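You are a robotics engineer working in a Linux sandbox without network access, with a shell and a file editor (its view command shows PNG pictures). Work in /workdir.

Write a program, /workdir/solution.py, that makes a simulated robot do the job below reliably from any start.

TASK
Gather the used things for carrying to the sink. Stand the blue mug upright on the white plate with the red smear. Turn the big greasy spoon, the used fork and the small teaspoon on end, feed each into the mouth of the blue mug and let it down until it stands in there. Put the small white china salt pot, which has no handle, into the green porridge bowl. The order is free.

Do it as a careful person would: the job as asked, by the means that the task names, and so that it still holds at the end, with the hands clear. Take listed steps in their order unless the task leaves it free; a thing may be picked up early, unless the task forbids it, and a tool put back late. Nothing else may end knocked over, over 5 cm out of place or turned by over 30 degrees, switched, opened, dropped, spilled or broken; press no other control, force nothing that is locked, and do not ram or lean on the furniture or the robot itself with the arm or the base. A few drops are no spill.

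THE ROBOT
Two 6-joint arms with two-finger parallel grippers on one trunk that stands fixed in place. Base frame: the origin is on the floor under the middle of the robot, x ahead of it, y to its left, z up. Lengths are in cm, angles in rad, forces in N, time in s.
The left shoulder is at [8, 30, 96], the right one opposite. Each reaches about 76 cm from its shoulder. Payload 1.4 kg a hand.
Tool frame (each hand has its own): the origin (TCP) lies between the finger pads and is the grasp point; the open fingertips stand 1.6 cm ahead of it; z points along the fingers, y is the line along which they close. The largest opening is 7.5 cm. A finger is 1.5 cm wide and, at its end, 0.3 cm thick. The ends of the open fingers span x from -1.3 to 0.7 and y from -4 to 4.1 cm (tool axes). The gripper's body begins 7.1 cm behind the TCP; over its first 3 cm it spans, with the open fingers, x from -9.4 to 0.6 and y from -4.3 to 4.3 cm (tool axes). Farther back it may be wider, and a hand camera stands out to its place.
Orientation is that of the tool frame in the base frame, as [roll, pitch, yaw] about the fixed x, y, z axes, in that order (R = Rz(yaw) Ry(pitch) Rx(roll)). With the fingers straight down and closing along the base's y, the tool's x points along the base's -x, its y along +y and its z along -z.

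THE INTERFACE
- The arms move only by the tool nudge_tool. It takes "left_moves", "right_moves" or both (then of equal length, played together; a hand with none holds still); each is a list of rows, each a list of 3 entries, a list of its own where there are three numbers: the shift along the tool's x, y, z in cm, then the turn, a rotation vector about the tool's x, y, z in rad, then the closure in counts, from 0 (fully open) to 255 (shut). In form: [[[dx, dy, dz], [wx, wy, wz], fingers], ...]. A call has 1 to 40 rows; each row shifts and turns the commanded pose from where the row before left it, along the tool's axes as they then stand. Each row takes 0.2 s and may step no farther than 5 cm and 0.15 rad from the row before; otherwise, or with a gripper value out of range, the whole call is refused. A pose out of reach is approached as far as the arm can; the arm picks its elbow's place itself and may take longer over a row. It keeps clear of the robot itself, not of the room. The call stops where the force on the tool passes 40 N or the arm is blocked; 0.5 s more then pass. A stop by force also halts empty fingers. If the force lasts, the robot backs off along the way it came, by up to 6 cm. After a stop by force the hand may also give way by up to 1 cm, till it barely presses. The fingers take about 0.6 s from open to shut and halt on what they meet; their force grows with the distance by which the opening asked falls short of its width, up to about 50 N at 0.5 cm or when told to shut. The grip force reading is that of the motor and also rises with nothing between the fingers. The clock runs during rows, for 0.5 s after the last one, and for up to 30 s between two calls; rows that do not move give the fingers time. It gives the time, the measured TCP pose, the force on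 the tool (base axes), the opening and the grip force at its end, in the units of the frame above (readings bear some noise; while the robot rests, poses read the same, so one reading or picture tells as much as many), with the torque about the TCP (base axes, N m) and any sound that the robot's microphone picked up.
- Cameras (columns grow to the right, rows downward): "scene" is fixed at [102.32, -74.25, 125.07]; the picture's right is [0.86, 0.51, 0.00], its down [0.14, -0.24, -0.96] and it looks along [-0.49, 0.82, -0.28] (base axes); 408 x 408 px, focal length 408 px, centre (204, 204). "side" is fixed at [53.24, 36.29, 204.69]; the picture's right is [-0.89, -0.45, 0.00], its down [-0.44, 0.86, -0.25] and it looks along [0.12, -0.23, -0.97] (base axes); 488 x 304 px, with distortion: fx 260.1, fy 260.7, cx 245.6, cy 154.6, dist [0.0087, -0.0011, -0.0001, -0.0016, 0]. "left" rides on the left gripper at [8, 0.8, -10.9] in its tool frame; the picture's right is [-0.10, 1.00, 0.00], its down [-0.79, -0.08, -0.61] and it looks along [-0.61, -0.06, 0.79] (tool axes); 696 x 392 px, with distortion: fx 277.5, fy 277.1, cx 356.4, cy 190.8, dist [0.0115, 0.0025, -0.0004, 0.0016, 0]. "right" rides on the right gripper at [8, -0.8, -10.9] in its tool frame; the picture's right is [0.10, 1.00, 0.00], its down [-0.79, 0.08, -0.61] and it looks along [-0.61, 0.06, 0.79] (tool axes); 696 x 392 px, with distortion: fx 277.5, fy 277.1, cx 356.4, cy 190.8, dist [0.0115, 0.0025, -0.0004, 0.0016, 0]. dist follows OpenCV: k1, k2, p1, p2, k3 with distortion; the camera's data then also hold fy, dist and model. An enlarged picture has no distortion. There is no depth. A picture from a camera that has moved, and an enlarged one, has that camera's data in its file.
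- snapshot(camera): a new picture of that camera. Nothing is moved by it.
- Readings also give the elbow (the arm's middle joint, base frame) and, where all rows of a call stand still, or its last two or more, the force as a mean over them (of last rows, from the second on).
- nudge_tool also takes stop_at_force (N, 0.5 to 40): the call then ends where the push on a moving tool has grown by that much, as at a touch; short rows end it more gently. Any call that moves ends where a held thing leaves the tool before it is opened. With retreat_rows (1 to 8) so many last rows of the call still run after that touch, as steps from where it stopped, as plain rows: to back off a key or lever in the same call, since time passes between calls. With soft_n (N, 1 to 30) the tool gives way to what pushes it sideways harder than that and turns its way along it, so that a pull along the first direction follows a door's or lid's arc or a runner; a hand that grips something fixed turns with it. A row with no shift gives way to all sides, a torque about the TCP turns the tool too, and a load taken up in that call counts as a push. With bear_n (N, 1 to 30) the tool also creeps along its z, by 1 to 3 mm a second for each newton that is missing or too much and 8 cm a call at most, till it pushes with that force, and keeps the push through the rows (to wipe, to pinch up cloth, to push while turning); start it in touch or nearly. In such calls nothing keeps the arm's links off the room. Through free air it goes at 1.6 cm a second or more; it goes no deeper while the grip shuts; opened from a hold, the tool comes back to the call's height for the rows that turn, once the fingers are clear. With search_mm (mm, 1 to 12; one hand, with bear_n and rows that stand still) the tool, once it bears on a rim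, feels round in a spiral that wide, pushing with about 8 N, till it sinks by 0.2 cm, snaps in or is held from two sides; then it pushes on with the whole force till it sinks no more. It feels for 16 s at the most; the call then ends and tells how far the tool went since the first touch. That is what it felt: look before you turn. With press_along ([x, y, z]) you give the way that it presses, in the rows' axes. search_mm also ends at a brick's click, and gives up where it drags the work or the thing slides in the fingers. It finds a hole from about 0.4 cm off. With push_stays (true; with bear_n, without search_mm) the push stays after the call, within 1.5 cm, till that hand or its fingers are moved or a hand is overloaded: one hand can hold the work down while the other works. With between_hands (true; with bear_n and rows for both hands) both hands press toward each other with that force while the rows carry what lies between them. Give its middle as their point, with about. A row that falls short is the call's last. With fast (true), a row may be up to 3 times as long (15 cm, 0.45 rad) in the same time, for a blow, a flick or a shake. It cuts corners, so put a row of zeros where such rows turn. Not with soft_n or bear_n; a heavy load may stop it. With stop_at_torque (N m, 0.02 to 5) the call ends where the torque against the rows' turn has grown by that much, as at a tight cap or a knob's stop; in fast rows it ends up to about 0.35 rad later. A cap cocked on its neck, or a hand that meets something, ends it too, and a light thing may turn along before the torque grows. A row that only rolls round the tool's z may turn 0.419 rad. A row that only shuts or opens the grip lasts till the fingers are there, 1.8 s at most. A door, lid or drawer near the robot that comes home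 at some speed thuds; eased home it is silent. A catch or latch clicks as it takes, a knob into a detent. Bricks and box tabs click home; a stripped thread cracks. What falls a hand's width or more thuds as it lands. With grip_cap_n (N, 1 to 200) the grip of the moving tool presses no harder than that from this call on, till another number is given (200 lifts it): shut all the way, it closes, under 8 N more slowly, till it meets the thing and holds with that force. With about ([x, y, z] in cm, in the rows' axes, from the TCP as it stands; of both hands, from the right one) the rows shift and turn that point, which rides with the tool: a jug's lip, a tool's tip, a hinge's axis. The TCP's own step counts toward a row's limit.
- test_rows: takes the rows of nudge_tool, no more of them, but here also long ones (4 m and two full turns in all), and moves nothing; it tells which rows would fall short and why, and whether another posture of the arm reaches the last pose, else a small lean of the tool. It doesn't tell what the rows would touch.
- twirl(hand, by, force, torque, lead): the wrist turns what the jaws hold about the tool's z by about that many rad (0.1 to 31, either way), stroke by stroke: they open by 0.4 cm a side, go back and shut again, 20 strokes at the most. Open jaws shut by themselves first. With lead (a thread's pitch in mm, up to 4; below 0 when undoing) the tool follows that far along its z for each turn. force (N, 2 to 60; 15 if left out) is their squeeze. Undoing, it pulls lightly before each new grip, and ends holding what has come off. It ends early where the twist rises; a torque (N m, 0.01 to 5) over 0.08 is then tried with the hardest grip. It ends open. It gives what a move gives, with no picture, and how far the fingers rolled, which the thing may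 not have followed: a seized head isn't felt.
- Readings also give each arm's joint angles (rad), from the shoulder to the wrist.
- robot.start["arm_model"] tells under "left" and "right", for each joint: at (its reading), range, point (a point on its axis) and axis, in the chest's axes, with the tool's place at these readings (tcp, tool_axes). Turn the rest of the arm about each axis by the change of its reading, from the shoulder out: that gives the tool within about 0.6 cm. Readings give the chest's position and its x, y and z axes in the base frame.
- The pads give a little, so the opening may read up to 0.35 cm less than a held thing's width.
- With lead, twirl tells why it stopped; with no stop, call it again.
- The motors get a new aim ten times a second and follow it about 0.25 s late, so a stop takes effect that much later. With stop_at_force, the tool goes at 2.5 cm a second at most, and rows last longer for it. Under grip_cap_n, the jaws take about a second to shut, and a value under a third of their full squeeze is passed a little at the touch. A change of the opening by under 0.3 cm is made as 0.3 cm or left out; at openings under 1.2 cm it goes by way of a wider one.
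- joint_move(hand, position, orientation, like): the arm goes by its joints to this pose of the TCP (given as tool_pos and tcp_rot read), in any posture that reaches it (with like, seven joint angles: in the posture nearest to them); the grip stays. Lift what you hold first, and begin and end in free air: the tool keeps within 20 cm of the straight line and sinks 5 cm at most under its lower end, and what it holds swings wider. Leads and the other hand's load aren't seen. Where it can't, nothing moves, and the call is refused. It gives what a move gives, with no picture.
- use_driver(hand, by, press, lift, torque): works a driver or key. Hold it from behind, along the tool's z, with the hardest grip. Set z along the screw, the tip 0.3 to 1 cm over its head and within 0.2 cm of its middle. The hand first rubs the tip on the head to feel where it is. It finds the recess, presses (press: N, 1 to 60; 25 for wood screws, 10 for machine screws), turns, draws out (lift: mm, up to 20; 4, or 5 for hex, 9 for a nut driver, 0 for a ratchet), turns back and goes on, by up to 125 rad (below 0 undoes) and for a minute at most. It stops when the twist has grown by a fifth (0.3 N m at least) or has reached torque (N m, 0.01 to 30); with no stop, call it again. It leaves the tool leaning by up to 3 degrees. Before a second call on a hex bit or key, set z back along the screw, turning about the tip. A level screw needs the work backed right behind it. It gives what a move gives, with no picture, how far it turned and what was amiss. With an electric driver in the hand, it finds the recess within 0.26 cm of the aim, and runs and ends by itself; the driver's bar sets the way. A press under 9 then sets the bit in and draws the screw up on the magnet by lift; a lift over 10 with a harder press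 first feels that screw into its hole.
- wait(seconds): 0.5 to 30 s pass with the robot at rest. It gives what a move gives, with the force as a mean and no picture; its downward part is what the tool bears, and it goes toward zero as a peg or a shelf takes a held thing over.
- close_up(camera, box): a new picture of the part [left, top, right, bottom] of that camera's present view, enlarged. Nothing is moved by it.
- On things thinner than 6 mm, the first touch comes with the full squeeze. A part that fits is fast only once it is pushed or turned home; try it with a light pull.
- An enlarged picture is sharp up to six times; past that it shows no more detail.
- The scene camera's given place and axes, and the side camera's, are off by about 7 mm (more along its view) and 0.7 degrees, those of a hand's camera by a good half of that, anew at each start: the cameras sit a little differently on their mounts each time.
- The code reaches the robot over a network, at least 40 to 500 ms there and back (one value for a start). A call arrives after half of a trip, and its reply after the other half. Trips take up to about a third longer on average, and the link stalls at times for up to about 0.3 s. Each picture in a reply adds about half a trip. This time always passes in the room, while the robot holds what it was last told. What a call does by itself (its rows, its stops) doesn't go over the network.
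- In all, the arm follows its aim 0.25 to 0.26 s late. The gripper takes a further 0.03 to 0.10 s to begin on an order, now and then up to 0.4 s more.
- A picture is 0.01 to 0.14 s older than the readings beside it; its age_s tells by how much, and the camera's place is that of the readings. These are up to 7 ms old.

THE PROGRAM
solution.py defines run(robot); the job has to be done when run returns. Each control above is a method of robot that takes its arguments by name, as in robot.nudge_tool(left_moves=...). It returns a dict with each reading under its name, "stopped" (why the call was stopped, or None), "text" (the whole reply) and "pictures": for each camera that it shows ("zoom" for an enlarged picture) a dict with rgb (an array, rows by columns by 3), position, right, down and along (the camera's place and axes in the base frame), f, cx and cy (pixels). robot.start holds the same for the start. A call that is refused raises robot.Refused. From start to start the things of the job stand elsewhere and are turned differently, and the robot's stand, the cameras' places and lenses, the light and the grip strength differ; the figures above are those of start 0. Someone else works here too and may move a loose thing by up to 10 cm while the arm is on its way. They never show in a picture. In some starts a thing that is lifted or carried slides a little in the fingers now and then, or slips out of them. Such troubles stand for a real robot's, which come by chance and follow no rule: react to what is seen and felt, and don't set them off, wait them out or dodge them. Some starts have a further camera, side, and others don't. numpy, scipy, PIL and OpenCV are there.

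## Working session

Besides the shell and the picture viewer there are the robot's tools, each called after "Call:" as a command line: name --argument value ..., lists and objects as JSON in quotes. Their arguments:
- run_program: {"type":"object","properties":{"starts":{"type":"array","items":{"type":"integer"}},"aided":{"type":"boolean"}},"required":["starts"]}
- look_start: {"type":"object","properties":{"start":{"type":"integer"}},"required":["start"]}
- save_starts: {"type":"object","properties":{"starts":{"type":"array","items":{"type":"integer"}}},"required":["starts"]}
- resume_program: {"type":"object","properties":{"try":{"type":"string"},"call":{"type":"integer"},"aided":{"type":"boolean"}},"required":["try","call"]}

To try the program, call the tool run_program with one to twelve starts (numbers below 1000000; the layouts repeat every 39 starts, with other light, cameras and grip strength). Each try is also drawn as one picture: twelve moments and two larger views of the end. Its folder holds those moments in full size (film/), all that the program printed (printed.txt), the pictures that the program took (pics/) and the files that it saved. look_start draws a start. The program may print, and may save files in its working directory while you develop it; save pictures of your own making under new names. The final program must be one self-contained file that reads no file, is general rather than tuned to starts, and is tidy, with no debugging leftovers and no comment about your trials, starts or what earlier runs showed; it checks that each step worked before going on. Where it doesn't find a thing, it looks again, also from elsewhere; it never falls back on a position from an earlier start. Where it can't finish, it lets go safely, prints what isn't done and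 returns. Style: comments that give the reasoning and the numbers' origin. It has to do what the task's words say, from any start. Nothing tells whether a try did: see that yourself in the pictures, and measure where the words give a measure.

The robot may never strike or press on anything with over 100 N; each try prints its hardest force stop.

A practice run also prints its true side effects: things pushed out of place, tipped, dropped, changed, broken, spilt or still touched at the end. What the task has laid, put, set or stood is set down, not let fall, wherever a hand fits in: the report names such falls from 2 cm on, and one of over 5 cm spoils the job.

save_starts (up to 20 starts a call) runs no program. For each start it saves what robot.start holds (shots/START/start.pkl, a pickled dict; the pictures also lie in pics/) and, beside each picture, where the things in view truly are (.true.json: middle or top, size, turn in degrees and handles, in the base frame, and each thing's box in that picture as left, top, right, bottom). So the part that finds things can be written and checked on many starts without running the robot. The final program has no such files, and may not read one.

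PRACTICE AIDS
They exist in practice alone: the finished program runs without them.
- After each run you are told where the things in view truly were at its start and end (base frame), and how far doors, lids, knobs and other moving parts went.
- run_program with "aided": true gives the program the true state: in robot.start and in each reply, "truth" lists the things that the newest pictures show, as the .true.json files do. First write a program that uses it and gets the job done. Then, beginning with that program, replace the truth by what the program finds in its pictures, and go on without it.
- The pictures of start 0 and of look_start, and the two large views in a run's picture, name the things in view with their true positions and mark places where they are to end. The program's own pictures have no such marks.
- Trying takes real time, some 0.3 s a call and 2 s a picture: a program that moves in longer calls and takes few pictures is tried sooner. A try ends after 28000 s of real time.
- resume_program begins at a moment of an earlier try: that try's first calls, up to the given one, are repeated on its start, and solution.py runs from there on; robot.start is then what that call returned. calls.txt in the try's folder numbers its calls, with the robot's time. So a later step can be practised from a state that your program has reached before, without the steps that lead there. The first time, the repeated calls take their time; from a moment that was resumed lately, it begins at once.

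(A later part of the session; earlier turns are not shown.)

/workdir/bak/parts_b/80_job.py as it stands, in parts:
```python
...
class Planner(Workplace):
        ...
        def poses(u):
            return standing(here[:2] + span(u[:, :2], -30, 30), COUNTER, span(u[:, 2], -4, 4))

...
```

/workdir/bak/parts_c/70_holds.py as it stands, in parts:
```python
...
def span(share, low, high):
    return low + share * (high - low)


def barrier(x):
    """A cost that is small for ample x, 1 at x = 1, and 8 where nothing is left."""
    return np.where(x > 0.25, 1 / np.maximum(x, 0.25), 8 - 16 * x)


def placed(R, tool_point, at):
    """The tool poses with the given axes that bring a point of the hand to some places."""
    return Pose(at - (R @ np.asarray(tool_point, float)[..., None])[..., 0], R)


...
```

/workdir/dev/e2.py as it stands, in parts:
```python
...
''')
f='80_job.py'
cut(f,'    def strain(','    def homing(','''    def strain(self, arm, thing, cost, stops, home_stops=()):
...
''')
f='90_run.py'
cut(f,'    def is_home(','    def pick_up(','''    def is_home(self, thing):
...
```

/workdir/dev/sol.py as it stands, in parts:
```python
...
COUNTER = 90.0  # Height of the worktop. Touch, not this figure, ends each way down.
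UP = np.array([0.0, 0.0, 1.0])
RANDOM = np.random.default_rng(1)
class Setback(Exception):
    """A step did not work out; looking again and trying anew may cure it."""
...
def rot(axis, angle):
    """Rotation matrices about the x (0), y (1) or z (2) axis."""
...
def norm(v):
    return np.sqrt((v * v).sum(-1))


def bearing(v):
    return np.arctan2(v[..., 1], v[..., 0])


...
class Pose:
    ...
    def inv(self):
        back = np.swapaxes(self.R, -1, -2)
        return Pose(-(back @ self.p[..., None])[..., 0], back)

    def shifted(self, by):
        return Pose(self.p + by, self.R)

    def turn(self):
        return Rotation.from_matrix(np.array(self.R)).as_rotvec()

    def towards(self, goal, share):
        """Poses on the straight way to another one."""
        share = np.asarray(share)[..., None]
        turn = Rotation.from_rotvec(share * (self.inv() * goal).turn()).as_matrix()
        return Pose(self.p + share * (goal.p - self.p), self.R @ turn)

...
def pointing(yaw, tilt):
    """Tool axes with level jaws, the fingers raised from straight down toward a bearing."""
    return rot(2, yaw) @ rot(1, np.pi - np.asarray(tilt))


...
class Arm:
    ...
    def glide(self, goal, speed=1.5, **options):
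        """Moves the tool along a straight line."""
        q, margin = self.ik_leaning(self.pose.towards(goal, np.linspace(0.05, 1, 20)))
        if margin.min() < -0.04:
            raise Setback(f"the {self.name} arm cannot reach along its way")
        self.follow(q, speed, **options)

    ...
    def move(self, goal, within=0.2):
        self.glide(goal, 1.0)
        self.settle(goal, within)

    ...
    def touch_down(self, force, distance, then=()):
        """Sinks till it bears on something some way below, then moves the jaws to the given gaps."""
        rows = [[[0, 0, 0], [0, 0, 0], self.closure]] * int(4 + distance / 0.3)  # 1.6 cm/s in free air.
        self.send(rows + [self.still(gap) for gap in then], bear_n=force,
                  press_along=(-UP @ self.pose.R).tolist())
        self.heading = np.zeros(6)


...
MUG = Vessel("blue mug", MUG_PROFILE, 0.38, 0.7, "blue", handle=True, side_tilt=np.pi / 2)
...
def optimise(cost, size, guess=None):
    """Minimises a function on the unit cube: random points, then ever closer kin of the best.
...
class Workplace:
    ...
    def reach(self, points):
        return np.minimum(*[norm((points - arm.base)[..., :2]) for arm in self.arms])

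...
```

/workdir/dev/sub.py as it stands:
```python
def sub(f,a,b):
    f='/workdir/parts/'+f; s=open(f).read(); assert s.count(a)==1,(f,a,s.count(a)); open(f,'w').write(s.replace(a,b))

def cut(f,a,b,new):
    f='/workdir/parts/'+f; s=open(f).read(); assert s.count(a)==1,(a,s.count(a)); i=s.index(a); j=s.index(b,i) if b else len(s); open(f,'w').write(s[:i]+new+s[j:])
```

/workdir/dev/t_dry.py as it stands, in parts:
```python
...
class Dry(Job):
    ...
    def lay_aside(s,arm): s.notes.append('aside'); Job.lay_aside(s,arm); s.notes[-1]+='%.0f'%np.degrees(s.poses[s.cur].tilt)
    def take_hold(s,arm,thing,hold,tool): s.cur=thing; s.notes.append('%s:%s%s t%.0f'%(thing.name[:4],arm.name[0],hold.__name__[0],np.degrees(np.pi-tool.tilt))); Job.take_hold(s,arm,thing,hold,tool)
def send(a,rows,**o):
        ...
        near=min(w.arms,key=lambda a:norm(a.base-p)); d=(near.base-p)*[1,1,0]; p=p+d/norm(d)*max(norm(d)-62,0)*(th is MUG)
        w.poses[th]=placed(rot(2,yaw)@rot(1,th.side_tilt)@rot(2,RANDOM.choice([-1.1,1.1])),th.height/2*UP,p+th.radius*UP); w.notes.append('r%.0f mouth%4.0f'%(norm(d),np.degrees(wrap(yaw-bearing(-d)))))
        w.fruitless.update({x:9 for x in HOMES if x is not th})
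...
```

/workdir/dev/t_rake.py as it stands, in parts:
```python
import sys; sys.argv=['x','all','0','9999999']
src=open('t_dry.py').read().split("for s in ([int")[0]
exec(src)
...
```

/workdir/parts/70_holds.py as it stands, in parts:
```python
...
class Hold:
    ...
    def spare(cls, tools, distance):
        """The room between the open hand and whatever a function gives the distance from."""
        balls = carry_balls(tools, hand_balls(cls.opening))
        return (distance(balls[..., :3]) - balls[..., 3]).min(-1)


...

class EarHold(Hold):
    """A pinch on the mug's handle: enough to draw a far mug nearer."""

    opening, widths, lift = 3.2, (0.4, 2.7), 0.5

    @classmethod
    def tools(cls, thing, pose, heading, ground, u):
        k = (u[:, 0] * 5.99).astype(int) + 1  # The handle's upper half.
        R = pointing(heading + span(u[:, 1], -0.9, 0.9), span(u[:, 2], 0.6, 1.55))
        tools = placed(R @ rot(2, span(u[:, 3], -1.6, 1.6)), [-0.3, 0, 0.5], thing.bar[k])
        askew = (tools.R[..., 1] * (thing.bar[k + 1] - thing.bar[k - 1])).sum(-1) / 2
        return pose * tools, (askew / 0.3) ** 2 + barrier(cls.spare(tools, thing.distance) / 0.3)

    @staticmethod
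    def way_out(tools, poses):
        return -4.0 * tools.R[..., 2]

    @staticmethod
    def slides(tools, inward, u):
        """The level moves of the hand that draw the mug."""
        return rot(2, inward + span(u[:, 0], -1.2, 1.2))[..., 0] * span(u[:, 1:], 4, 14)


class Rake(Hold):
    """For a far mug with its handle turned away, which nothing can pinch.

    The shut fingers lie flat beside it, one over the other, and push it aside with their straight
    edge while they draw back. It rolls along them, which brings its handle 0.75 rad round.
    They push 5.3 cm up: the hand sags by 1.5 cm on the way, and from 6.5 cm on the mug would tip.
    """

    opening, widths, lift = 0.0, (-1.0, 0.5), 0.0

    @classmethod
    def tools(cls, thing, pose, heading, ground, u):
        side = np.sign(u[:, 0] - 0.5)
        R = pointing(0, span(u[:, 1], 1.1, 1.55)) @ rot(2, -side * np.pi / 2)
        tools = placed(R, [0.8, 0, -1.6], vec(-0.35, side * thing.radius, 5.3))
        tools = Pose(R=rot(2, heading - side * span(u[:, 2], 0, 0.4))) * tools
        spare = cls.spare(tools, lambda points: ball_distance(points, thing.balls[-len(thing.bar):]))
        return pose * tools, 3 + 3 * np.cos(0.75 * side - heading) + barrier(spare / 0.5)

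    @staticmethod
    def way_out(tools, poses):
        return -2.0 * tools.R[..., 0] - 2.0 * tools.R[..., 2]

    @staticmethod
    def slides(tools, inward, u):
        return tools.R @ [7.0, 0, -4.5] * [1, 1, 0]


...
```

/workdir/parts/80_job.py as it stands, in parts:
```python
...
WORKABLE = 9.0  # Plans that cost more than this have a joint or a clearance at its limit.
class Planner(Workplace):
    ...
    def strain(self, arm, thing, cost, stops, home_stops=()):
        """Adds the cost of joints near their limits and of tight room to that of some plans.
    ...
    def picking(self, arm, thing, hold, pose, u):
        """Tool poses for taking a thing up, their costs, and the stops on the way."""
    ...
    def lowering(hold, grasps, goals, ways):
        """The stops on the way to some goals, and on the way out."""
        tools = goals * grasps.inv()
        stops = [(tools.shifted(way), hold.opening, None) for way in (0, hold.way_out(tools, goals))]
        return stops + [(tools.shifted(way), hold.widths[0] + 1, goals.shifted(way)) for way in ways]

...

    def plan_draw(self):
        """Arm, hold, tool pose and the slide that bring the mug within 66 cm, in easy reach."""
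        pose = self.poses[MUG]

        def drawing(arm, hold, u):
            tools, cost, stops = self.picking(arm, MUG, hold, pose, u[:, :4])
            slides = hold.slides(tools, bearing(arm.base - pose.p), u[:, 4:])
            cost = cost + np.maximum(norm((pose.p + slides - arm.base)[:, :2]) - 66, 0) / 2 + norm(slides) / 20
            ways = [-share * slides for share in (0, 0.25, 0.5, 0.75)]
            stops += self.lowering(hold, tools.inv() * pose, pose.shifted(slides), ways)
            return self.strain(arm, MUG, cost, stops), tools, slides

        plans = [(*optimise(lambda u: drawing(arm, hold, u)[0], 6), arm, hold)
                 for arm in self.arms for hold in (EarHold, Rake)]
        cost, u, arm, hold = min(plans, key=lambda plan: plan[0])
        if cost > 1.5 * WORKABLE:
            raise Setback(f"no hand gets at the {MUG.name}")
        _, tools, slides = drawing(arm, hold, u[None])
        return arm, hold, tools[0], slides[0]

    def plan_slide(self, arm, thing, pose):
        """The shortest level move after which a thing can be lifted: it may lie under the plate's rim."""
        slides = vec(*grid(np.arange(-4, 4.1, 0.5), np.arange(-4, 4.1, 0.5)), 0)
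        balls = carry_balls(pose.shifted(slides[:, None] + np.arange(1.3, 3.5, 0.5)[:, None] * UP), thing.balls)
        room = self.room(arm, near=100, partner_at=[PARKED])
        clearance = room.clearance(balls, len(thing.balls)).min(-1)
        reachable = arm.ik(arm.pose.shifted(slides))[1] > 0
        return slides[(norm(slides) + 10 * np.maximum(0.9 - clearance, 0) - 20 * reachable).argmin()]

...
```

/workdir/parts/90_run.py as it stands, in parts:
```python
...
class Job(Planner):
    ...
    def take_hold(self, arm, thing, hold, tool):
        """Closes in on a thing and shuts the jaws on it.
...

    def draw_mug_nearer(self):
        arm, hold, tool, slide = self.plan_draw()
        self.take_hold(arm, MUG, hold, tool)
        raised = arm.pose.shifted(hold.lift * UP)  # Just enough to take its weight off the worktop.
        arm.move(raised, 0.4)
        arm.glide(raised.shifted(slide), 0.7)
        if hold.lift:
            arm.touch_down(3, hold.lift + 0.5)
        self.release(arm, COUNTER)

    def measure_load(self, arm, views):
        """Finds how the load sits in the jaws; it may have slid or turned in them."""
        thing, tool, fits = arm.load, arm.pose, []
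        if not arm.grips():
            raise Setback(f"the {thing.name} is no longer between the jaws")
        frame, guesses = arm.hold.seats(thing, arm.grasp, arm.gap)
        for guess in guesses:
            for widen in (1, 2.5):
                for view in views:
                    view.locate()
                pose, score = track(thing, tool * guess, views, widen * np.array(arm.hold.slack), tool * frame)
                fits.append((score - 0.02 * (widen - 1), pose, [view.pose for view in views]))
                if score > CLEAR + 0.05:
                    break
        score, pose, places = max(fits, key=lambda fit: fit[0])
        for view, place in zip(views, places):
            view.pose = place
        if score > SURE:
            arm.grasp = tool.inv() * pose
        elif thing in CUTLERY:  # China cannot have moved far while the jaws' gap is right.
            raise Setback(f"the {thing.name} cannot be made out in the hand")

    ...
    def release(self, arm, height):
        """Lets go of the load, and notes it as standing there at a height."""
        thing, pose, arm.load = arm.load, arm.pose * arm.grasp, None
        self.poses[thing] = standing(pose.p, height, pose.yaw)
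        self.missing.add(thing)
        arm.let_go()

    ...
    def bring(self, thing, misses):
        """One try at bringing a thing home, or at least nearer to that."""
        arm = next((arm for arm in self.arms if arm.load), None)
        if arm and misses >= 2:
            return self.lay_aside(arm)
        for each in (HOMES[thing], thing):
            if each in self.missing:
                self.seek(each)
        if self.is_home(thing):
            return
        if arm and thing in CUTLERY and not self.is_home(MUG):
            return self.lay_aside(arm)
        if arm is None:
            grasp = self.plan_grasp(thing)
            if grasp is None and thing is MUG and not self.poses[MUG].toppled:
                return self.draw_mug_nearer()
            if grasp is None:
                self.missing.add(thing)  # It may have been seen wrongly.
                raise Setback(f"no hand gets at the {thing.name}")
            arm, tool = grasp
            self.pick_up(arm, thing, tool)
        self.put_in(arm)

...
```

```bash
cd /workdir; cat parts/30_view.py
```

```text
# --------------------------------------------------------------------------------------------
# Pictures, and fitting outlines to them
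# --------------------------------------------------------------------------------------------

def blur(image, sigma):
    return cv2.GaussianBlur(image, (0, 0), sigma)


def sample(image, uv):
    """Image values at any points; zero outside."""
    flat = np.asarray(uv, np.float32).reshape(-1, 2)
    table = np.pad(flat, ((0, 256 - len(flat) % 256), (0, 0))).reshape(-1, 256, 2)
    values = cv2.remap(image, table, None, cv2.INTER_LINEAR).reshape((-1,) + image.shape[2:])
    return values[:len(flat)].reshape(uv.shape[:-1] + image.shape[2:])


def slopes(image):
    return cv2.Sobel(image, -1, 1, 0, scale=0.125), cv2.Sobel(image, -1, 0, 1, scale=0.125)


def edge_field(image):
    """Sharp edges as strength (0 to 1) times cos and sin of twice their direction.

    Steel mirrors whatever is around it, so only its outline is dependable. The stone's
    speckles and its glare are soft: their slope survives a blur, and is taken off. What is
    left of them points every way and so averages to nothing along an outline.
    """
    image = 16 * np.sqrt(image.astype(np.float32))  # Evens out contrast in light and shade.
    gx, gy = slopes(blur(image, 0.6))
    field = np.dstack([(gy * gy - gx * gx).mean(2), -2 * (gx * gy).mean(2)])
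    fine = np.sqrt(norm(field)) + 1e-3
    gx, gy = slopes(blur(image, 2.0))
    sharp = np.maximum(fine - 1.2 * np.sqrt((gx * gx + gy * gy).mean(2)), 0)
    grain = 1.5 + 2 * np.percentile(sharp[::3, ::3], 70)
    return field * (sharp ** 2 / (sharp ** 2 + grain ** 2) / fine ** 2)[..., None]


def tint(rgb, name):
    """Whether colours are of a kind. The limits are wide, as each camera has its own cast."""
    r, g, b = np.moveaxis(rgb.astype(np.float32), -1, 0)
    top, low = np.maximum(np.maximum(r, g), b), np.minimum(np.minimum(r, g), b)
    if name == "blue":
        return (b > 1.8 * r + 10) & (b > 1.25 * g)
    if name == "green":
        return (g > 1.45 * r + 6) & (g > 1.08 * b)
    if name == "yellow":
        return (np.minimum(r, g) > 1.5 * b + 15) & (g > 0.75 * r)
    if name == "red":
        return (r > 1.08 * g) & (r > 1.05 * b) & (g > 50)
    if name == "vivid":
        return (top > 80) & (top > 1.6 * low)
    return (top > 85) & (top < 1.55 * low)  # White china, in light or shade.


class View:
    """A picture, undistorted, and how deep one can see at each pixel before the robot is in the way."""

    def __init__(self, source, picture):
        self.source, self.given, self.rgb = source, picture_pose(picture), picture["rgb"]
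        self.focal = np.array([picture["f"], picture.get("fy", picture["f"])])
        self.centre = np.array([picture["cx"], picture["cy"]]) - 0.5
        self.depth = np.full(self.rgb.shape[:2], 1000, np.float32)
        if "dist" in picture:
            lens = np.r_[np.c_[np.diag(self.focal), self.centre], [[0, 0, 1]]]
            self.rgb, self.depth = (cv2.undistort(image, lens, np.array(picture["dist"], float))
                                    for image in (self.rgb, self.depth))
        self.depth = cv2.erode(self.depth, np.ones((7, 7)), borderValue=0)
        self.vessels = {}  # Where china stood when the picture was taken; it hides things too.
        self.fields = {}
        self.doubt = 0.5  # How far the view may be off sideways, as the working hand has it.
        self.locate()

    @property
    def free(self):
        return (self.depth > 500).astype(np.uint8)

    def locate(self):
        self.pose = self.source.camera_pose(self.given)

    def project(self, points):
        local = (points - self.pose.p) @ self.pose.R
        uv = local[..., :2] / np.maximum(local[..., 2:], 0.5) * self.focal + self.centre
        return np.where(local[..., 2:] > 0.5, uv, -1e4)

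    def rays(self, uv):
        flat = (uv - self.centre) / self.focal
        return vec(flat[..., 0], flat[..., 1], 1)

    def on_level(self, uv, z):
        rays = self.rays(uv) @ self.pose.R.T
        return self.pose.p + rays * (z - self.pose.p[2]) / np.minimum(rays[..., 2:], -1e-3)

    def scale(self, point):
        """Pixels to the centimetre at a point."""
        return self.focal[0] / np.maximum((point - self.pose.p) @ self.pose.R[:, 2], 0.5)

    def may_show(self, points, radius):
        half = np.array(self.rgb.shape[1::-1]) / 2
        return (np.abs(self.project(points) - half) - half).max(-1) < 2 * radius * self.scale(points)

    def sees(self, points):
        return sample(self.depth, self.project(points)) > np.maximum((points - self.pose.p) @ self.pose.R[:, 2], 1)

    def shows(self, thing, points):
        """Like `sees`, but minds the walls of vessels other than the thing itself."""
        way = self.pose.p - points
        rays = points[:, None] + way[:, None] * np.minimum(np.arange(0, 45, 0.7) / norm(way)[:, None], 1)[..., None]
        seen = self.sees(points)
        for vessel, pose in self.vessels.items():
            if vessel is not thing:
                seen &= ~vessel.crossed_by(pose.inv()(rays))
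        return seen

    def hide_hull(self, points, pad):
        uv = np.clip(self.project(points), -1e4, 1e4)
        if uv.min() > -1e4:
            hull = cv2.convexHull(uv.round().astype(np.int32))
            cv2.fillConvexPoly(self.depth, hull, 0)
            cv2.polylines(self.depth, [hull], True, 0, 2 * pad)

    def hide_balls(self, balls):
        drawn, scales = np.full_like(self.depth, 1000), self.scale(balls[:, :3])
        for k in np.argsort(scales):
            uv, size = self.project(balls[k, :3]), scales[k] * (1.1 * balls[k, 3] + 0.45)
            if np.abs(uv).max() < 3000 and size < 400:
                cv2.circle(drawn, uv.round().astype(int).tolist(), int(size), self.focal[0] / scales[k], -1)
        self.depth = np.minimum(self.depth, drawn)

    def field(self, level):
        """The edge field, widened about twofold at each level for a wider capture."""
        if level not in self.fields:
            if level == 0:
                self.fields[0] = edge_field(self.rgb) * (self.depth > 0)[..., None]
            else:
                self.fields[level] = blur(self.field(0), 0.7 * 2 ** level) * 1.7 ** level
        return self.fields[level]

    def support(self, outline, poses, reach=0.0):
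        """How well each piece of an outline lies on an edge, for each of the poses."""
        ends = self.project(poses(outline.reshape(-1, 3))).astype(np.float32)
        first, second = ends[..., 0::2, :], ends[..., 1::2, :]
        dx, dy = np.moveaxis(second - first, -1, 0)
        pixels = reach * self.scale(poses.p.reshape(-1, 3)[0])
        field = sample(self.field(int(np.clip(np.log2(pixels + 1e-3), 0, 4))), (first + second) / 2)
        return (field[..., 0] * (dx * dx - dy * dy) + field[..., 1] * 2 * dx * dy) / (
            dx * dx + dy * dy + 1e-6)


def fit_outline(shape, pose, views, spread, frame=None, finest=0.05):
    """Moves a shape till its outline lies on the views' edges. Gives the pose and its score.

    `spread` says how far to search: three shifts and three turns in `frame`, which is the
    shape's own if not given. Each round tries a cloud of poses on edges that are widened to
    match, then halves the cloud. Where the views leave a choice, the smaller move wins.
    """
    spread, frame = np.asarray(spread, float), frame or pose
    lever = np.r_[1, 1, 1, [shape.size + norm(pose.p - frame.p)] * 3]
    count = min(50 * 2 ** np.count_nonzero(spread), 1000)
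    move, reach = np.zeros(6), (spread * lever).max()
    while True:
        moves = move + RANDOM.uniform(-1, 1, (count, 6)) * np.minimum(spread, reach / lever)
        moves[0] = move
        poses = frame * Pose.of(moves) * (frame.inv() * pose)
        scores = score_outline(shape, poses, views, reach / 4)
        best = (scores - 0.015 * norm(moves / (spread + 1e-9)) ** 2).argmax()
        move, reach = moves[best], 0.55 * reach
        if reach < finest:
            return poses[best], score_outline(shape, poses[[best]], views, finest / 2)[0]


def sightings(shape, pose, views):
    """For each view that shows a shape: the pieces of outline in sight, and their weight.

    Views with more detail count for more, and so do near ones, as their errors matter less.
    """
    for view in views:
        scale = view.scale(pose.p)
        if view.may_show(pose.p, shape.size):
            outline = shape.outline(pose.inv()(view.pose.p[None])[0])
            seen = view.shows(shape, pose(outline.mean(1)))
            if seen.mean() > 0.15:
                nearness = 80 / (40 + norm(view.pose.p - pose.p))
                yield view, outline[seen], min(scale / 10, 1.5) ** 2 * nearness * seen.mean()


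def weighted(scores, weights):
    """A mean in which too little in sight counts against."""
    return sum(score * weight for score, weight in zip(scores, weights)) / max(sum(weights), 0.4)


def score_outline(shape, poses, views, reach=0.0):
    """Mean support over all that the views show of a shape near the first of the poses."""
    seen = list(sightings(shape, poses[0], views))
    return np.zeros(len(poses.p)) + weighted(
        [view.support(outline, poses, reach).mean(-1) for view, outline, _ in seen], [s[2] for s in seen])


def best_supports(shape, pose, views):
    """Outline, support and weight by view. Each may be off by the 0.35 cm that calibration leaves."""
    steps = np.linspace(-0.35, 0.35, 15)
    nudges = vec(*grid(steps, steps), 0)
    for view, outline, weight in sightings(shape, pose, views):
        support = view.support(outline, pose.shifted(nudges @ view.pose.R.T))
        yield outline, support[support.mean(-1).argmax()], weight


def presence(shape, pose, views):
    """How clearly the views show a shape at a pose."""
    seen = list(best_supports(shape, pose, views))
    return weighted([support.mean() for _, support, _ in seen], [weight for _, _, weight in seen])


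def track(shape, pose, views, spread, frame=None):
    """Fits a shape to a few views, and shifts these till they agree about it.

    Calibration can leave a view 1 cm off. A fit to such views would be blurred, or would turn
    the shape to please them all. So each view has its own say on where the shape is, across its
    line of sight, and they are weighed by how clear and how trusted they are.
    """
    pose = fit_outline(shape, pose, views, spread, frame, finest=0.3)[0]
    for width in (1.2, 0.4):
        steps = np.linspace(-width, width, 31)
        nudges, says = vec(*grid(steps, steps), 0), []
        for view, outline, weight in sightings(shape, pose, views):
            shifts = nudges @ view.pose.R.T
            scores = view.support(outline, pose.shifted(shifts), width / 15).mean(-1) - 0.06 * norm(nudges) ** 2
            across = np.eye(3) - np.outer(view.pose.R[:, 2], view.pose.R[:, 2])
            says.append((view, across, shifts[scores.argmax()], min(weight, 1) * (scores.max() / view.doubt) ** 2))
        mean = np.linalg.solve(0.1 * np.eye(3) + sum(trust * across for _, across, _, trust in says),
                               np.zeros(3) + sum(trust * shift for _, _, shift, trust in says))
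        for view, across, shift, _ in says:
            view.pose = view.pose.shifted(across @ mean - shift)
        pose = fit_outline(shape, pose.shifted(mean), views, width / 2 * np.array(spread), frame)[0]
    return pose, presence(shape, pose, views)


# --------------------------------------------------------------------------------------------
# Calibration on the stone's speckles
# --------------------------------------------------------------------------------------------

MAP_SCALE = 4  # Cells to the centimetre; a speckle is about 1 cm wide.
MAP_CORNER = np.array([-5.0, -110.0])  # The map holds all that the arms can reach.
MAP = np.dstack([np.mgrid[0:100 * MAP_SCALE, 0:220 * MAP_SCALE].transpose(1, 2, 0) / MAP_SCALE
                 + MAP_CORNER, np.full((100 * MAP_SCALE, 220 * MAP_SCALE), COUNTER)])


def map_cell(points):
    """Column and row in the map."""
    return (points[..., 1::-1] - MAP_CORNER[::-1]) * MAP_SCALE


class Sheet:
    """Views from one place, laid flat on the worktop's plane and reduced to speckle contrast."""

    def __init__(self, views):
        self.view, self.pose = views[0], views[0].pose
        grey, self.valid = np.zeros(MAP.shape[:2], np.float32), np.zeros(MAP.shape[:2], bool)
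        away = norm(MAP - self.pose.p)
        for view in views:
            uv = view.project(MAP)
            # Speckles need about 2.5 px/cm along the direction in which they are foreshortened.
            good = view.sees(MAP) & (
                view.scale(MAP) * (self.pose.p[2] - COUNTER) > 2.5 * away)
            flat = sample(blur(np.sqrt(view.rgb.mean(2, dtype=np.float32)), 1.0), uv)
            grey[good], self.valid = flat[good], self.valid | good
        inside = self.valid.astype(np.float32)
        band = blur(grey, 0.8) / (blur(inside, 0.8) + 1e-3) - blur(grey, 4) / (blur(inside, 4) + 1e-3)
        band *= inside
        self.contrast = band / np.sqrt(blur(band * band, 6) + 0.02)


def match_sheets(a, b, reach):
    """Spots of the stone that both sheets show, as rays of their cameras; None if too few."""
    half, reach = 9, int(reach * MAP_SCALE)  # Patches of 4.5 cm hold a dozen speckles.
    both = cv2.erode((a.valid & b.valid).astype(np.uint8), np.ones((2 * half + 1,) * 2))
    edge = half + reach
    cells = np.argwhere(both[edge:-edge:7, edge:-edge:7]) * 7 + edge
    found = []
    for i, j in cells[RANDOM.permutation(len(cells))[:350]]:
        fit = cv2.matchTemplate(b.contrast[i - edge:i + edge + 1, j - edge:j + edge + 1],
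                                a.contrast[i - half:i + half + 1, j - half:j + half + 1],
                                cv2.TM_CCOEFF_NORMED)
        k, m = np.unravel_index(fit.argmax(), fit.shape)
        if fit[k, m] > 0.6 and 0 < min(k, m) and max(k, m) < 2 * reach:
            around = np.array([fit[k - 1:k + 2, m], fit[k, m - 1:m + 2]])
            curve = around @ [-1, 2, -1]
            if curve.min() > 0.03:  # A straight edge fits anywhere along itself.
                peak = [k - reach, m - reach] + (around[:, 2] - around[:, 0]) / (2 * curve)
                found.append([MAP[i, j, :2], MAP[i, j, :2] + peak / MAP_SCALE])
    if len(found) < 20:
        return None
    found = np.array(found)
    agree = cv2.findHomography(found[:, 0], found[:, 1], cv2.RANSAC, 0.25)[1]
    if agree is None or agree.sum() < max(20, 0.25 * len(found)):
        return None
    found = standing(found[agree[:, 0] > 0][:40]).p
    return [(sheet.view, sheet.pose.inv()(found[:, side])) for side, sheet in enumerate((a, b))]


def calibrate(groups):
    """Fits the errors of arms and cameras so that all views agree about the stone.

    Each group holds the views from one place. The first round has to catch errors of several
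    degrees; the later ones match more exactly, on sheets that are by then nearly aligned.
    Gives the matched spots, which are sure to be bare worktop.
    """
    sources = list({group[0].source.name: group[0].source for group in groups}.values())
    sizes = np.concatenate([source.ERROR_SIZE for source in sources])
    cuts = np.cumsum([len(source.ERROR_SIZE) for source in sources])[:-1]

    def spots(errors):
        for source, error in zip(sources, np.split(errors * sizes, cuts)):
            source.set_error(error)
        for group in groups:
            group[0].locate()
        sides = []
        for side in zip(*matches):
            eyes = np.concatenate([np.broadcast_to(v.pose.p, rays.shape) for v, rays in side])
            ways = np.concatenate([rays @ v.pose.R.T for v, rays in side])
            sides.append(eyes + ways * (COUNTER - eyes[:, 2:]) / ways[:, 2:])
        return sides

    def misfit(errors):
        # The model is good to some 0.1 cm, and spots of one pair of views err together,
        # hence the larger unit. The root softens wrong matches.
        first, second = spots(errors)
        off = (first - second)[:, :2] / 0.35
        return np.r_[(off / (1 + norm(off)[:, None] ** 2) ** 0.25).ravel(), errors]

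    errors = np.concatenate([source.error for source in sources]) / sizes
    for reach in (6.0, 3.0, 1.0):
        sheets = [Sheet(group) for group in groups]
        coarse = np.array([sheet.valid[::8, ::8].ravel() for sheet in sheets], np.float32)
        overlap = coarse @ coarse.T - np.diag(coarse.sum(1))
        pairs = {(max(i, j), min(i, j)) for i, row in enumerate(overlap)
                 for j in np.argsort(-row)[:5] if row[j] > 40}
        matches = [match_sheets(sheets[i], sheets[j], reach) for i, j in sorted(pairs)]
        matches = [match for match in matches if match]
        if len(matches) < 3:
            raise Setback("the cameras cannot be matched on the worktop")
        errors = least_squares(misfit, errors, max_nfev=12).x
        stone = spots(errors)
        for group in groups:
            for view in group:
                view.locate()
    return stone[0][norm(stone[0] - stone[1]) < 0.3]
```

```bash
cd /workdir; sed -n '176,$p' parts/40_things.py; awk 'length>100' dev/sol.py | wc -l;  awk 'length>110' dev/sol.py | wc -l; awk 'length>120' dev/sol.py | wc -l; python3 -m pyflakes dev/sol.py; which black ruff flake8
```

```text
            has = sample(tints[name], uv)
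            right[k, near] += (facing * (has if wanted else 1 - has)).sum(-1)
            weight[k, near] += facing.sum(-1)
    # Marks that are out of sight count as doubtful. One kind that is wrong spoils the whole.
    return np.exp(np.log((right + 0.15) / (weight + 0.5)).mean(0))


def turn_to_handle(thing, pose, views):
    """Turns a mug about its axis till its handle has its colour. Over its own body that tells nothing."""
    if not len(thing.bar):
        return pose
    turned = pose * Pose(R=rot(2, np.radians(np.arange(0, 360, 4))))
    votes = np.zeros(len(turned.p))
    for view in views:
        body = np.zeros_like(view.free)
        corners = view.project(pose(thing.hull))
        if corners.min() > -1e4:
            cv2.fillConvexPoly(body, cv2.convexHull(corners.round().astype(np.int32)), 1)
            vote = (2 * tint(view.rgb, thing.colour) - 1.0) * view.free * (1 - body)
            votes += sample(vote.astype(np.float32), view.project(turned(thing.bar))).sum(-1)
    return turned[ndimage.gaussian_filter1d(votes, 1.5, mode="wrap").argmax()]


def find_vessel(thing, views, places, fallen=False):
    """Colour names the likely poses; the outline picks among them. Gives pose and score."""
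    attitudes = [Pose(places)]
    if fallen and thing.side_tilt:
        attitudes += [placed(rot(2, yaw) @ rot(1, thing.side_tilt), thing.height / 2 * UP, places + thing.radius * UP)
                      for yaw in np.arange(8) * np.pi / 4]
    colours = np.array([colour_score(thing, poses, views) for poses in attitudes])
    best, best_score = attitudes[0][colours[0].argmax()], 0.0
    for _ in range(24 + len(attitudes)):
        i, k = np.unravel_index(colours.argmax(), colours.shape)
        if colours[i, k] < 0.3 or best_score > 0.55 * colours[i, k] ** 0.5:  # No outline scores more.
            break
        colours[i, norm(places - places[k]) < 3.5] = 0
        pose = attitudes[i][k]
        pose, score = fit_outline(thing, pose, views, [2.2, 2.2, 0, 0, 0, 0.5 * pose.toppled],
                                  thing.level_frame(pose), finest=0.2)
        score *= colour_score(thing, pose[None], views)[0] ** 0.5
        if score > best_score:
            best, best_score = pose, score
    # A toppled thing may lie on the plate's slope.
    spread = np.r_[0.6, 0.6, best.toppled * np.array([0.8, 0, 0.15, 0.15])]
    best = turn_to_handle(thing, fit_outline(thing, best, views, spread, thing.level_frame(best))[0], views)
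    return best, presence(thing, best, views) * colour_score(thing, best[None], views)[0] ** 0.5


def find_clutter(views, points):
    """The points that look coloured from all sides, and so lie in something such as a brush."""
    seen = np.array([view.sees(points) for view in views])
    vivid = [sample(cv2.dilate(tint(view.rgb, "vivid").astype(np.float32), None), view.project(points))
             for view in views]
    points = points[(seen * vivid).sum(0) > 0.7 * np.maximum(seen.sum(0), 2)]
    return points[(cdist(points, points) < 2.5).sum(1) > 5]  # Lone ones are glints.


def ground_edges(views):
    """The views' edges, laid on the map at the height of a handle."""
    total, weight = np.zeros(MAP.shape[:2], np.complex64), np.zeros(MAP.shape[:2], np.float32)
    coarse = MAP[::4, ::4] + 0.8 * UP
    for view in views:
        # Steep, close views count most: the pieces are not flat, and their edges are fine.
        steepness = (view.pose.p[2] - COUNTER) / norm(coarse - view.pose.p)
        trust = view.sees(coarse) * steepness ** 3 * np.minimum(view.scale(coarse) / 9, 1) ** 2
        trust = cv2.resize(trust.astype(np.float32), MAP.shape[1::-1])
        field = view.field(0)
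        rows, columns = np.nonzero(norm(field) * view.free > 0.15)
        strength = field[rows, columns, 0] + 1j * field[rows, columns, 1]
        way = np.exp(0.5j * np.angle(strength))
        spots = view.on_level(vec(columns, rows), COUNTER + 0.8)
        steps = view.on_level(vec(columns + way.real, rows + way.imag), COUNTER + 0.8) - spots
        cells = map_cell(spots).round().astype(int)
        inside = ((cells >= 0) & (cells < MAP.shape[1::-1])).all(1)
        drawn = np.zeros_like(total)
        np.add.at(drawn, (cells[inside, 1], cells[inside, 0]),
                  (np.abs(strength) * np.minimum(norm(steps), 0.3) * np.exp(2j * bearing(steps)))[inside])
        total += trust * drawn
        weight += trust
    return total / np.maximum(weight, 0.3)


def cutlery_candidates(thing, edges, allowed, count=8):
    """The places and turns at which a piece's outline fits the map of edges best."""
    rows, columns = (np.flatnonzero(allowed.any(axis)) for axis in (1, 0))
    window = np.s_[max(rows[0] - 60, 0):rows[-1] + 60, max(columns[0] - 60, 0):columns[-1] + 60]
    shape = [fft.next_fast_len(n) for n in edges[window].shape]
    smooth = ndimage.gaussian_filter(edges[window], 1.0)
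    spectrum = fft.fft2(smooth / (np.abs(smooth) + 0.1), shape)  # Faint edges count nearly in full.
    # A line that runs on past the ends is the worktop's front or a joint, and counts against.
    beyond = segments(*[subdivide([[way * (thing.size + 1), y, 0], [way * (thing.size + 5), y, 0]], 0.5)
                        for way in (1, -1) for y in (0.3, -0.3)])
    weights = np.r_[np.ones(len(thing.edges)), np.full(len(beyond), -0.7 * len(thing.edges) / len(beyond))]
    best, turn = np.zeros((2, *shape))
    for yaw in np.radians(np.arange(0, 180, 3)):
        pieces = np.vstack([thing.edges, beyond]) @ rot(2, yaw).T
        cells = (pieces.mean(1) * MAP_SCALE).round().astype(int)
        template = np.zeros(shape, np.complex64)
        np.add.at(template, (cells[:, 0], cells[:, 1]), weights * np.exp(-2j * bearing(pieces[:, 1] - pieces[:, 0])))
        # Mirroring the template through its middle turns the piece end for end.
        for angle, kernel in ((yaw + np.pi, fft.fft2(template)), (yaw, fft.fft2(template.conj()).conj())):
            response = fft.ifft2(spectrum * kernel).real
            turn[response > best] = angle
            best = np.maximum(best, response)
    places = MAP[window]
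    best = best[:places.shape[0], :places.shape[1]] * allowed[window]
    found = []
    for _ in range(count):
        cell = np.unravel_index(best.argmax(), best.shape)
        found.append(standing(places[cell], COUNTER, turn[cell]))
        best[norm(places - places[cell]) < 2.5] = 0
    return found


def likeness(thing, pose, views):
    """Like presence, but both sides of head and handle have to show, which no plain edge achieves."""
    total, share = np.zeros((2, 4))
    for outline, support, weight in best_supports(thing, pose, views):
        x, y, _ = outline.mean(1).T
        part = 2 * (x > 0.28 * thing.size) + (y > 0)
        total += weight * np.bincount(part, support, 4) / len(part)
        share += weight * np.bincount(part, minlength=4) / len(part)
    return np.exp(np.log(np.maximum(total / np.maximum(share, 0.05), 0.02)).mean())


def overlap(thing, pose, other, other_pose):
    """Whether a piece of cutlery and another thing would be in the same place."""
    return np.mean(other.distance((other_pose.inv() * pose)(thing.hull)) < 0.7) > 0.3


def find_cutlery(things, views, allowed, taken, ground=None):
    """Pose and score of each piece that is found. Each spot goes to the piece that fits best.

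    With `ground` given, a piece may also have fallen onto the plate, or landed face down.
    """
    edges = ground_edges(views)
    fits, found, taken = [], {}, {other: pose for other, pose in taken.items() if not (ground and other is PLATE)}
    for thing in things:
        for guess in cutlery_candidates(thing, edges, allowed):
            for yaw in guess.yaw + np.array([0, np.pi]):  # The flat map does not tell head from handle.
                starts = [standing(guess.p, COUNTER, yaw)]
                starts += [thing.lying(guess.p, yaw, flipped, ground) for flipped in (0, 1) if ground]
                for start in starts:
                    pose = fit_outline(thing, start, views, [1.6, 0.6, 0, 0, 0, 0.06], finest=0.15)[0]
                    fits.append((thing, pose, likeness(thing, pose, views)))
    for thing, pose, _ in sorted(fits, key=lambda fit: -fit[2]):
        if thing not in found and not any(overlap(thing, pose, *other) for other in taken.items()):
            pose = fit_outline(thing, pose, views, [0.4, 0.4, 0, 0, 0, 0.03])[0]
            for roll in (0.4, -0.4, 0) if ground else ():  # It may have come to rest on one side of its head.
                middle = pose * Pose(thing.point(0))
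                rolled = middle * Pose(R=rot(0, roll)) * Pose(-thing.point(0))
                rolled = fit_outline(thing, rolled, views, [0.6, 0.4, 0.6, 0.3, 0.08, 0.04], middle)[0]
                pose = max(pose, rolled, key=lambda pose: likeness(thing, pose, views))
            taken[thing], found[thing] = pose, (pose, likeness(thing, pose, views))
    return found
122
30
1
python3.13: No module named pyflakes
which: no black in (/usr/local/sbin:/usr/local/bin:/usr/sbin:/usr/bin:/sbin:/bin)
which: no ruff in (/usr/local/sbin:/usr/local/bin:/usr/sbin:/usr/bin:/sbin:/bin)
which: no flake8 in (/usr/local/sbin:/usr/local/bin:/usr/sbin:/usr/bin:/sbin:/bin)
```

```bash
cd /workdir/dev; python3 - <<'E'
from sub import *
sub('80_job.py','''        """Arm, hold, tool pose and the slide that bring the mug within 66 cm, in easy reach."""''','''        """Arm, hold, tool pose and slide that bring the mug toward easy reach (66 cm), or None."""''')
sub('80_job.py','''            raise Setback(f"no hand gets at the {MUG.name}")
''','''            return None
''')
sub('90_run.py','''    def draw_mug_nearer(self):
        arm, hold, tool, slide = self.plan_draw()
''','''    def draw_mug_nearer(self, arm, hold, tool, slide):
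''')
sub('90_run.py','''            if grasp is None and thing is MUG and not self.poses[MUG].toppled:
                return self.draw_mug_nearer()
            if grasp is None:
                self.missing.add(thing)  # It may have been seen wrongly.
''','''            if grasp is None:
                if thing is MUG and not self.poses[MUG].toppled and (draw := self.plan_draw()):
                    return self.draw_mug_nearer(*draw)
                self.missing.add(thing)  # It may have been seen wrongly.
                self.fruitless[thing] += 1
''')
E
cd ..; grep -n '.\{111,\}' parts/*.py
```

```text
parts/20_arm.py:148:        """Like ik, for a row of poses. Where one is just out of reach, the tool leans as little as it must."""
parts/20_arm.py:150:        q, margin = self.ik(Pose(poses.p[:, None], plane @ rot(1, leans) @ plane.swapaxes(-1, -2) @ poses.R[:, None]))
parts/30_view.py:104:        return sample(self.depth, self.project(points)) > np.maximum((points - self.pose.p) @ self.pose.R[:, 2], 1)
parts/30_view.py:109:        rays = points[:, None] + way[:, None] * np.minimum(np.arange(0, 45, 0.7) / norm(way)[:, None], 1)[..., None]
parts/30_view.py:228:            scores = view.support(outline, pose.shifted(shifts), width / 15).mean(-1) - 0.06 * norm(nudges) ** 2
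parts/30_view.py:230:            says.append((view, across, shifts[scores.argmax()], min(weight, 1) * (scores.max() / view.doubt) ** 2))
parts/40_things.py:35:        rows, columns = (points[..., 2] * 10 + 50.5).astype(int), (norm(points[..., :2]) * 10 + 0.5).astype(int)
parts/40_things.py:59:        corners = cv2.convexHull((100 * rays[:, :2] / rays[:, 2:]).astype(np.float32), returnPoints=False)[:, 0]
parts/40_things.py:109:        low, high = ground(pose(self.point(np.array([-0.75, 0.6]) * self.size))) + flipped * np.array([0.6, 1.8])
parts/40_things.py:111:        return pose * Pose((low + 0.75 * self.size * slope) * UP, rot(1, -np.arctan(slope)) @ rot(0, np.pi * flipped))
parts/40_things.py:135:    EDGES = ([[0.47, 3.78, 1.57], [-0.2, 3.78, 1.68], [-0.9, 3.77, 1.23], [-2.37, 3.74, -0.97], [-3.6, 3.75, -2.85]],
parts/40_things.py:203:        attitudes += [placed(rot(2, yaw) @ rot(1, thing.side_tilt), thing.height / 2 * UP, places + thing.radius * UP)
parts/40_things.py:274:        np.add.at(template, (cells[:, 0], cells[:, 1]), weights * np.exp(-2j * bearing(pieces[:, 1] - pieces[:, 0])))
parts/40_things.py:312:    fits, found, taken = [], {}, {other: pose for other, pose in taken.items() if not (ground and other is PLATE)}
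parts/60_world.py:46:        return COUNTER + np.interp(apart, [6.5, PLATE.lip], [PLATE.floor, PLATE.height]) * (apart < PLATE.lip + 0.3)
parts/60_world.py:178:        return self.take(source, np.r_[middle - share * size / 2, middle + share * size / 2].round().astype(int).tolist())
parts/60_world.py:252:        q, covers = self.viewpoints(arm, self.room(arm, floor=TALLEST + 3, partner_at=postures), points, 0.15, 70)
parts/60_world.py:337:            for thing, fit in find_cutlery(pieces, views, cells, self.known(), self.ground if fallen else None).items():
parts/60_world.py:392:            pose, score = track(thing, old, views, [1.5, 1.5, 0.4, 0, 0, 0.2 * old.toppled], thing.level_frame(old))
parts/70_holds.py:143:        cost += (roll / 0.22) ** 2 + barrier(cls.spare(pose.inv() * tools, lambda at: ball_distance(at, head)) / 0.3)
parts/80_job.py:31:                load = np.minimum(load, room.clearance(carry_balls(poses[likely], thing.balls), len(thing.balls)))
parts/80_job.py:40:        tools, cost = hold.tools(thing, pose, bearing((coming[..., None, :] @ pose.R)[..., 0, :]), self.ground, u)
parts/80_job.py:42:            spare = hold.spare(tools, lambda points: points[..., 2] - pose(thing.hull)[..., 2].min(-1)[..., None])
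parts/80_job.py:65:            goals = (leans * standing([0, 0], 0, span(u[:, 4], -4, 4))).shifted(floor + off + vec(0, 0, raised))
parts/80_job.py:92:            cost, u = optimise(lambda u: self.strain(arm, thing, *self.picking(arm, thing, hold, pose, u)[1:]), 4)
parts/80_job.py:109:            cost = cost + np.maximum(norm((pose.p + slides - arm.base)[:, :2]) - 66, 0) / 2 + norm(slides) / 20
parts/80_job.py:125:        balls = carry_balls(pose.shifted(slides[:, None] + np.arange(1.3, 3.5, 0.5)[:, None] * UP), thing.balls)
parts/90_run.py:87:                pose, score = track(thing, tool * guess, views, widen * np.array(arm.hold.slack), tool * frame)
parts/90_run.py:214:                views = self.glance(np.vstack([self.poses[each](each.hull) for each in (thing, HOMES[thing])]))
parts/90_run.py:254:            print(f"Not done: the {thing.name} has not been put {'on' if home is PLATE else 'into'} the {home.name}.")
```

```bash
cd /workdir/dev; python3 - <<'E'
from sub import *
cut('70_holds.py','class EarHold(Hold):','class Rake(Hold):','''class EarHold(Hold):
    """A pinch on the mug's handle: enough to draw it nearer, or to swing it round where it lies."""

    opening, widths, lift = 3.2, (0.4, 2.7), 0.5

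    @classmethod
    def tools(cls, thing, pose, heading, ground, u):
        # Of a standing mug, only the handle's upper half can be reached, and only from above.
        last, tilt, roll = (len(thing.bar) - 2, 2.6, np.pi) if pose.toppled else (6, 1.55, 1.6)
        k = (u[:, 0] * (last - 0.01)).astype(int) + 1
        R = pointing(heading + span(u[:, 1], -0.9, 0.9), span(u[:, 2], 0.6, tilt))
        tools = placed(R @ rot(2, span(u[:, 3], -roll, roll)), [-0.3, 0, 0.5 + 0.5 * pose.toppled], thing.bar[k])
        askew = (tools.R[..., 1] * (thing.bar[k + 1] - thing.bar[k - 1])).sum(-1) / 2
        return pose * tools, (askew / 0.3) ** 2 + barrier(cls.spare(tools, thing.distance) / 0.3)

    @staticmethod
    def way_out(tools, poses):
        return -4.0 * tools.R[..., 2]

    @staticmethod
    def drawn(tools, inward, u):
        """Where the hand goes to with the mug: it slides toward the arm, and may turn."""
        slides = rot(2, inward + span(u[:, 0], -1.2, 1.2))[..., 0] * span(u[:, 1:2], 4, 14)
        return Pose(tools.p + slides, rot(2, span(u[:, 2], -2, 2)) @ tools.R)


''')
sub('70_holds.py','''    def slides(tools, inward, u):
        return tools.R @ [7.0, 0, -4.5] * [1, 1, 0]''','''    def drawn(tools, inward, u):
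        return tools.shifted(tools.R @ [7.0, 0, -4.5] * [1, 1, 0])''')
cut('80_job.py','    def plan_draw(self):','    def plan_slide','''    def plan_draw(self):
        """Arm, hold, and first and last tool pose that make the mug easier to take up, or None."""
        pose = self.poses[MUG]

        def drawing(arm, hold, u):
            tools, cost, stops = self.picking(arm, MUG, hold, pose, u[:, :4])
            ends, grasps = hold.drawn(tools, bearing(arm.base - pose.p), u[:, 4:]), tools.inv() * pose
            drawn = ends * grasps
            out = (drawn.p - arm.base) * [1, 1, 0]
            # The rim is easy to take within 66 cm, and if a mug that lies turns it to the arm.
            cost += np.maximum(norm(out) - 66, 0) / 2 + 4 * (drawn.R[..., 2] * out).sum(-1) / norm(out)
            cost += norm(ends.p - tools.p) / 20 + norm((ends * tools.inv()).turn()) / 2
            on_way = [tools.towards(ends, share) for share in (0.25, 0.5, 0.75)]
            stops += [(each, hold.opening, each * grasps) for each in on_way]
            stops += self.lowering(hold, grasps, drawn, [0])
            return self.strain(arm, MUG, cost, stops), tools, ends

        plans = [(*optimise(lambda u: drawing(arm, hold, u)[0], 7), arm, hold)
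                 for arm in self.arms for hold in ([EarHold] if pose.toppled else [EarHold, Rake])]
        cost, u, arm, hold = min(plans, key=lambda plan: plan[0])
        if cost > 1.5 * WORKABLE:
            return None
        _, tools, ends = drawing(arm, hold, u[None])
        return arm, hold, tools[0], ends[0]

''')
cut('90_run.py','    def draw_mug_nearer','    def measure_load','''    def draw_mug(self, arm, hold, tool, end):
        self.take_hold(arm, MUG, hold, tool)
        raised = arm.pose.shifted(hold.lift * UP)  # Just enough to take its weight off the worktop.
        arm.move(raised, 0.4)
        arm.glide(Pose(raised.p + end.p - tool.p, (end * tool.inv() * raised).R), 0.7)
        if hold.lift:
            arm.touch_down(3, hold.lift + 0.5)
        self.release(arm, COUNTER)

''')
sub('90_run.py','''                if thing is MUG and not self.poses[MUG].toppled and (draw := self.plan_draw()):
                    return self.draw_mug_nearer(*draw)''','''                if thing is MUG and (draw := self.plan_draw()):
                    return self.draw_mug(*draw)''')
s=open('wrap.py').read().replace('draw_mug_nearer','draw_mug'); open('wrap.py','w').write(s)
s=open('t_dry.py').read()
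s=s.replace("    def take_hold(s,","    def draw_mug(s,arm,hold,tool,end):\n        p=s.poses[MUG]; Job.draw_mug(s,arm,hold,tool,end); s.poses[MUG]=end*tool.inv()*p; s.notes.append('turn%.0f slide%.0f'%(np.degrees((end*tool.inv()).turn()[2]),norm(end.p-tool.p)))\n    def take_hold(s,")
s=s.replace("rot(2,RANDOM.choice([-1.1,1.1]))","rot(2,RANDOM.choice([-1.1,1.1]))")
open('t_dry.py','w').write(s)
E
./build.sh; export OMP_NUM_THREADS=1 FAR=1; (timeout 570 python3 t_dry.py mug 0 2 4 17 20 26 28 30 32 36 > /tmp/mug0.txt 2>&1 &  timeout 570 python3 t_dry.py mug 1 5 7 11 13 16 23 29 37 > /tmp/mug1.txt 2>&1; wait); cut -c1-200 /tmp/mug0.txt /tmp/mug1.txt
```

```text
 2 OK  r60 mouth 155 blue:rR t74 | m0.14 rows 187 {} 8s
 4 OK  r56 mouth  85 blue:rR t68 | m0.12 rows 208 {} 7s
17 BAD r69 mouth   0 [no hand gets ] [no hand gets ] [no hand gets ] | m9.00 rows 0 {} 14s
20 BAD r66 mouth   3 [no hand gets ] [no hand gets ] [no hand gets ] | m9.00 rows 0 {} 14s
26 OK  r56 mouth -91 blue:rE t50 turn-69 slide4 blue:rR t71 | m0.05 rows 387 {} 12s
28 OK  r60 mouth -88 blue:rR t77 | m0.09 rows 206 {} 5s
30 BAD r68 mouth  43 [no hand gets ] [no hand gets ] [no hand gets ] | m9.00 rows 0 {} 11s
32 OK  r54 mouth-157 blue:rR t75 | m0.13 rows 210 {} 5s
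36 BAD r60 mouth  24 [no hand gets ] [no hand gets ] [no hand gets ] | m9.00 rows 0 {} 13s
 5 OK  r59 mouth 150 blue:rR t70 | m0.07 rows 206 {} 9s
 7 OK  r58 mouth  91 blue:lR t72 | m0.11 rows 192 {} 8s
11 OK  r58 mouth 126 blue:rR t28 | m0.05 rows 274 {} 8s
13 OK  r59 mouth 145 blue:rR t67 | m0.08 rows 214 {} 7s
16 OK  r69 mouth 175 blue:rR t79 | m0.11 rows 186 {} 5s
23 OK  r60 mouth -25 blue:rE t47 turn-115 slide4 blue:rR t33 | m0.10 rows 411 {} 10s
29 OK  r58 mouth -82 blue:rR t68 | m0.08 rows 188 {} 5s
37 OK  r70 mouth -20 blue:rE t46 turn-99 slide4 blue:rR t43 | m0.03 rows 340 {'dish brush': 0.9} 12s
```

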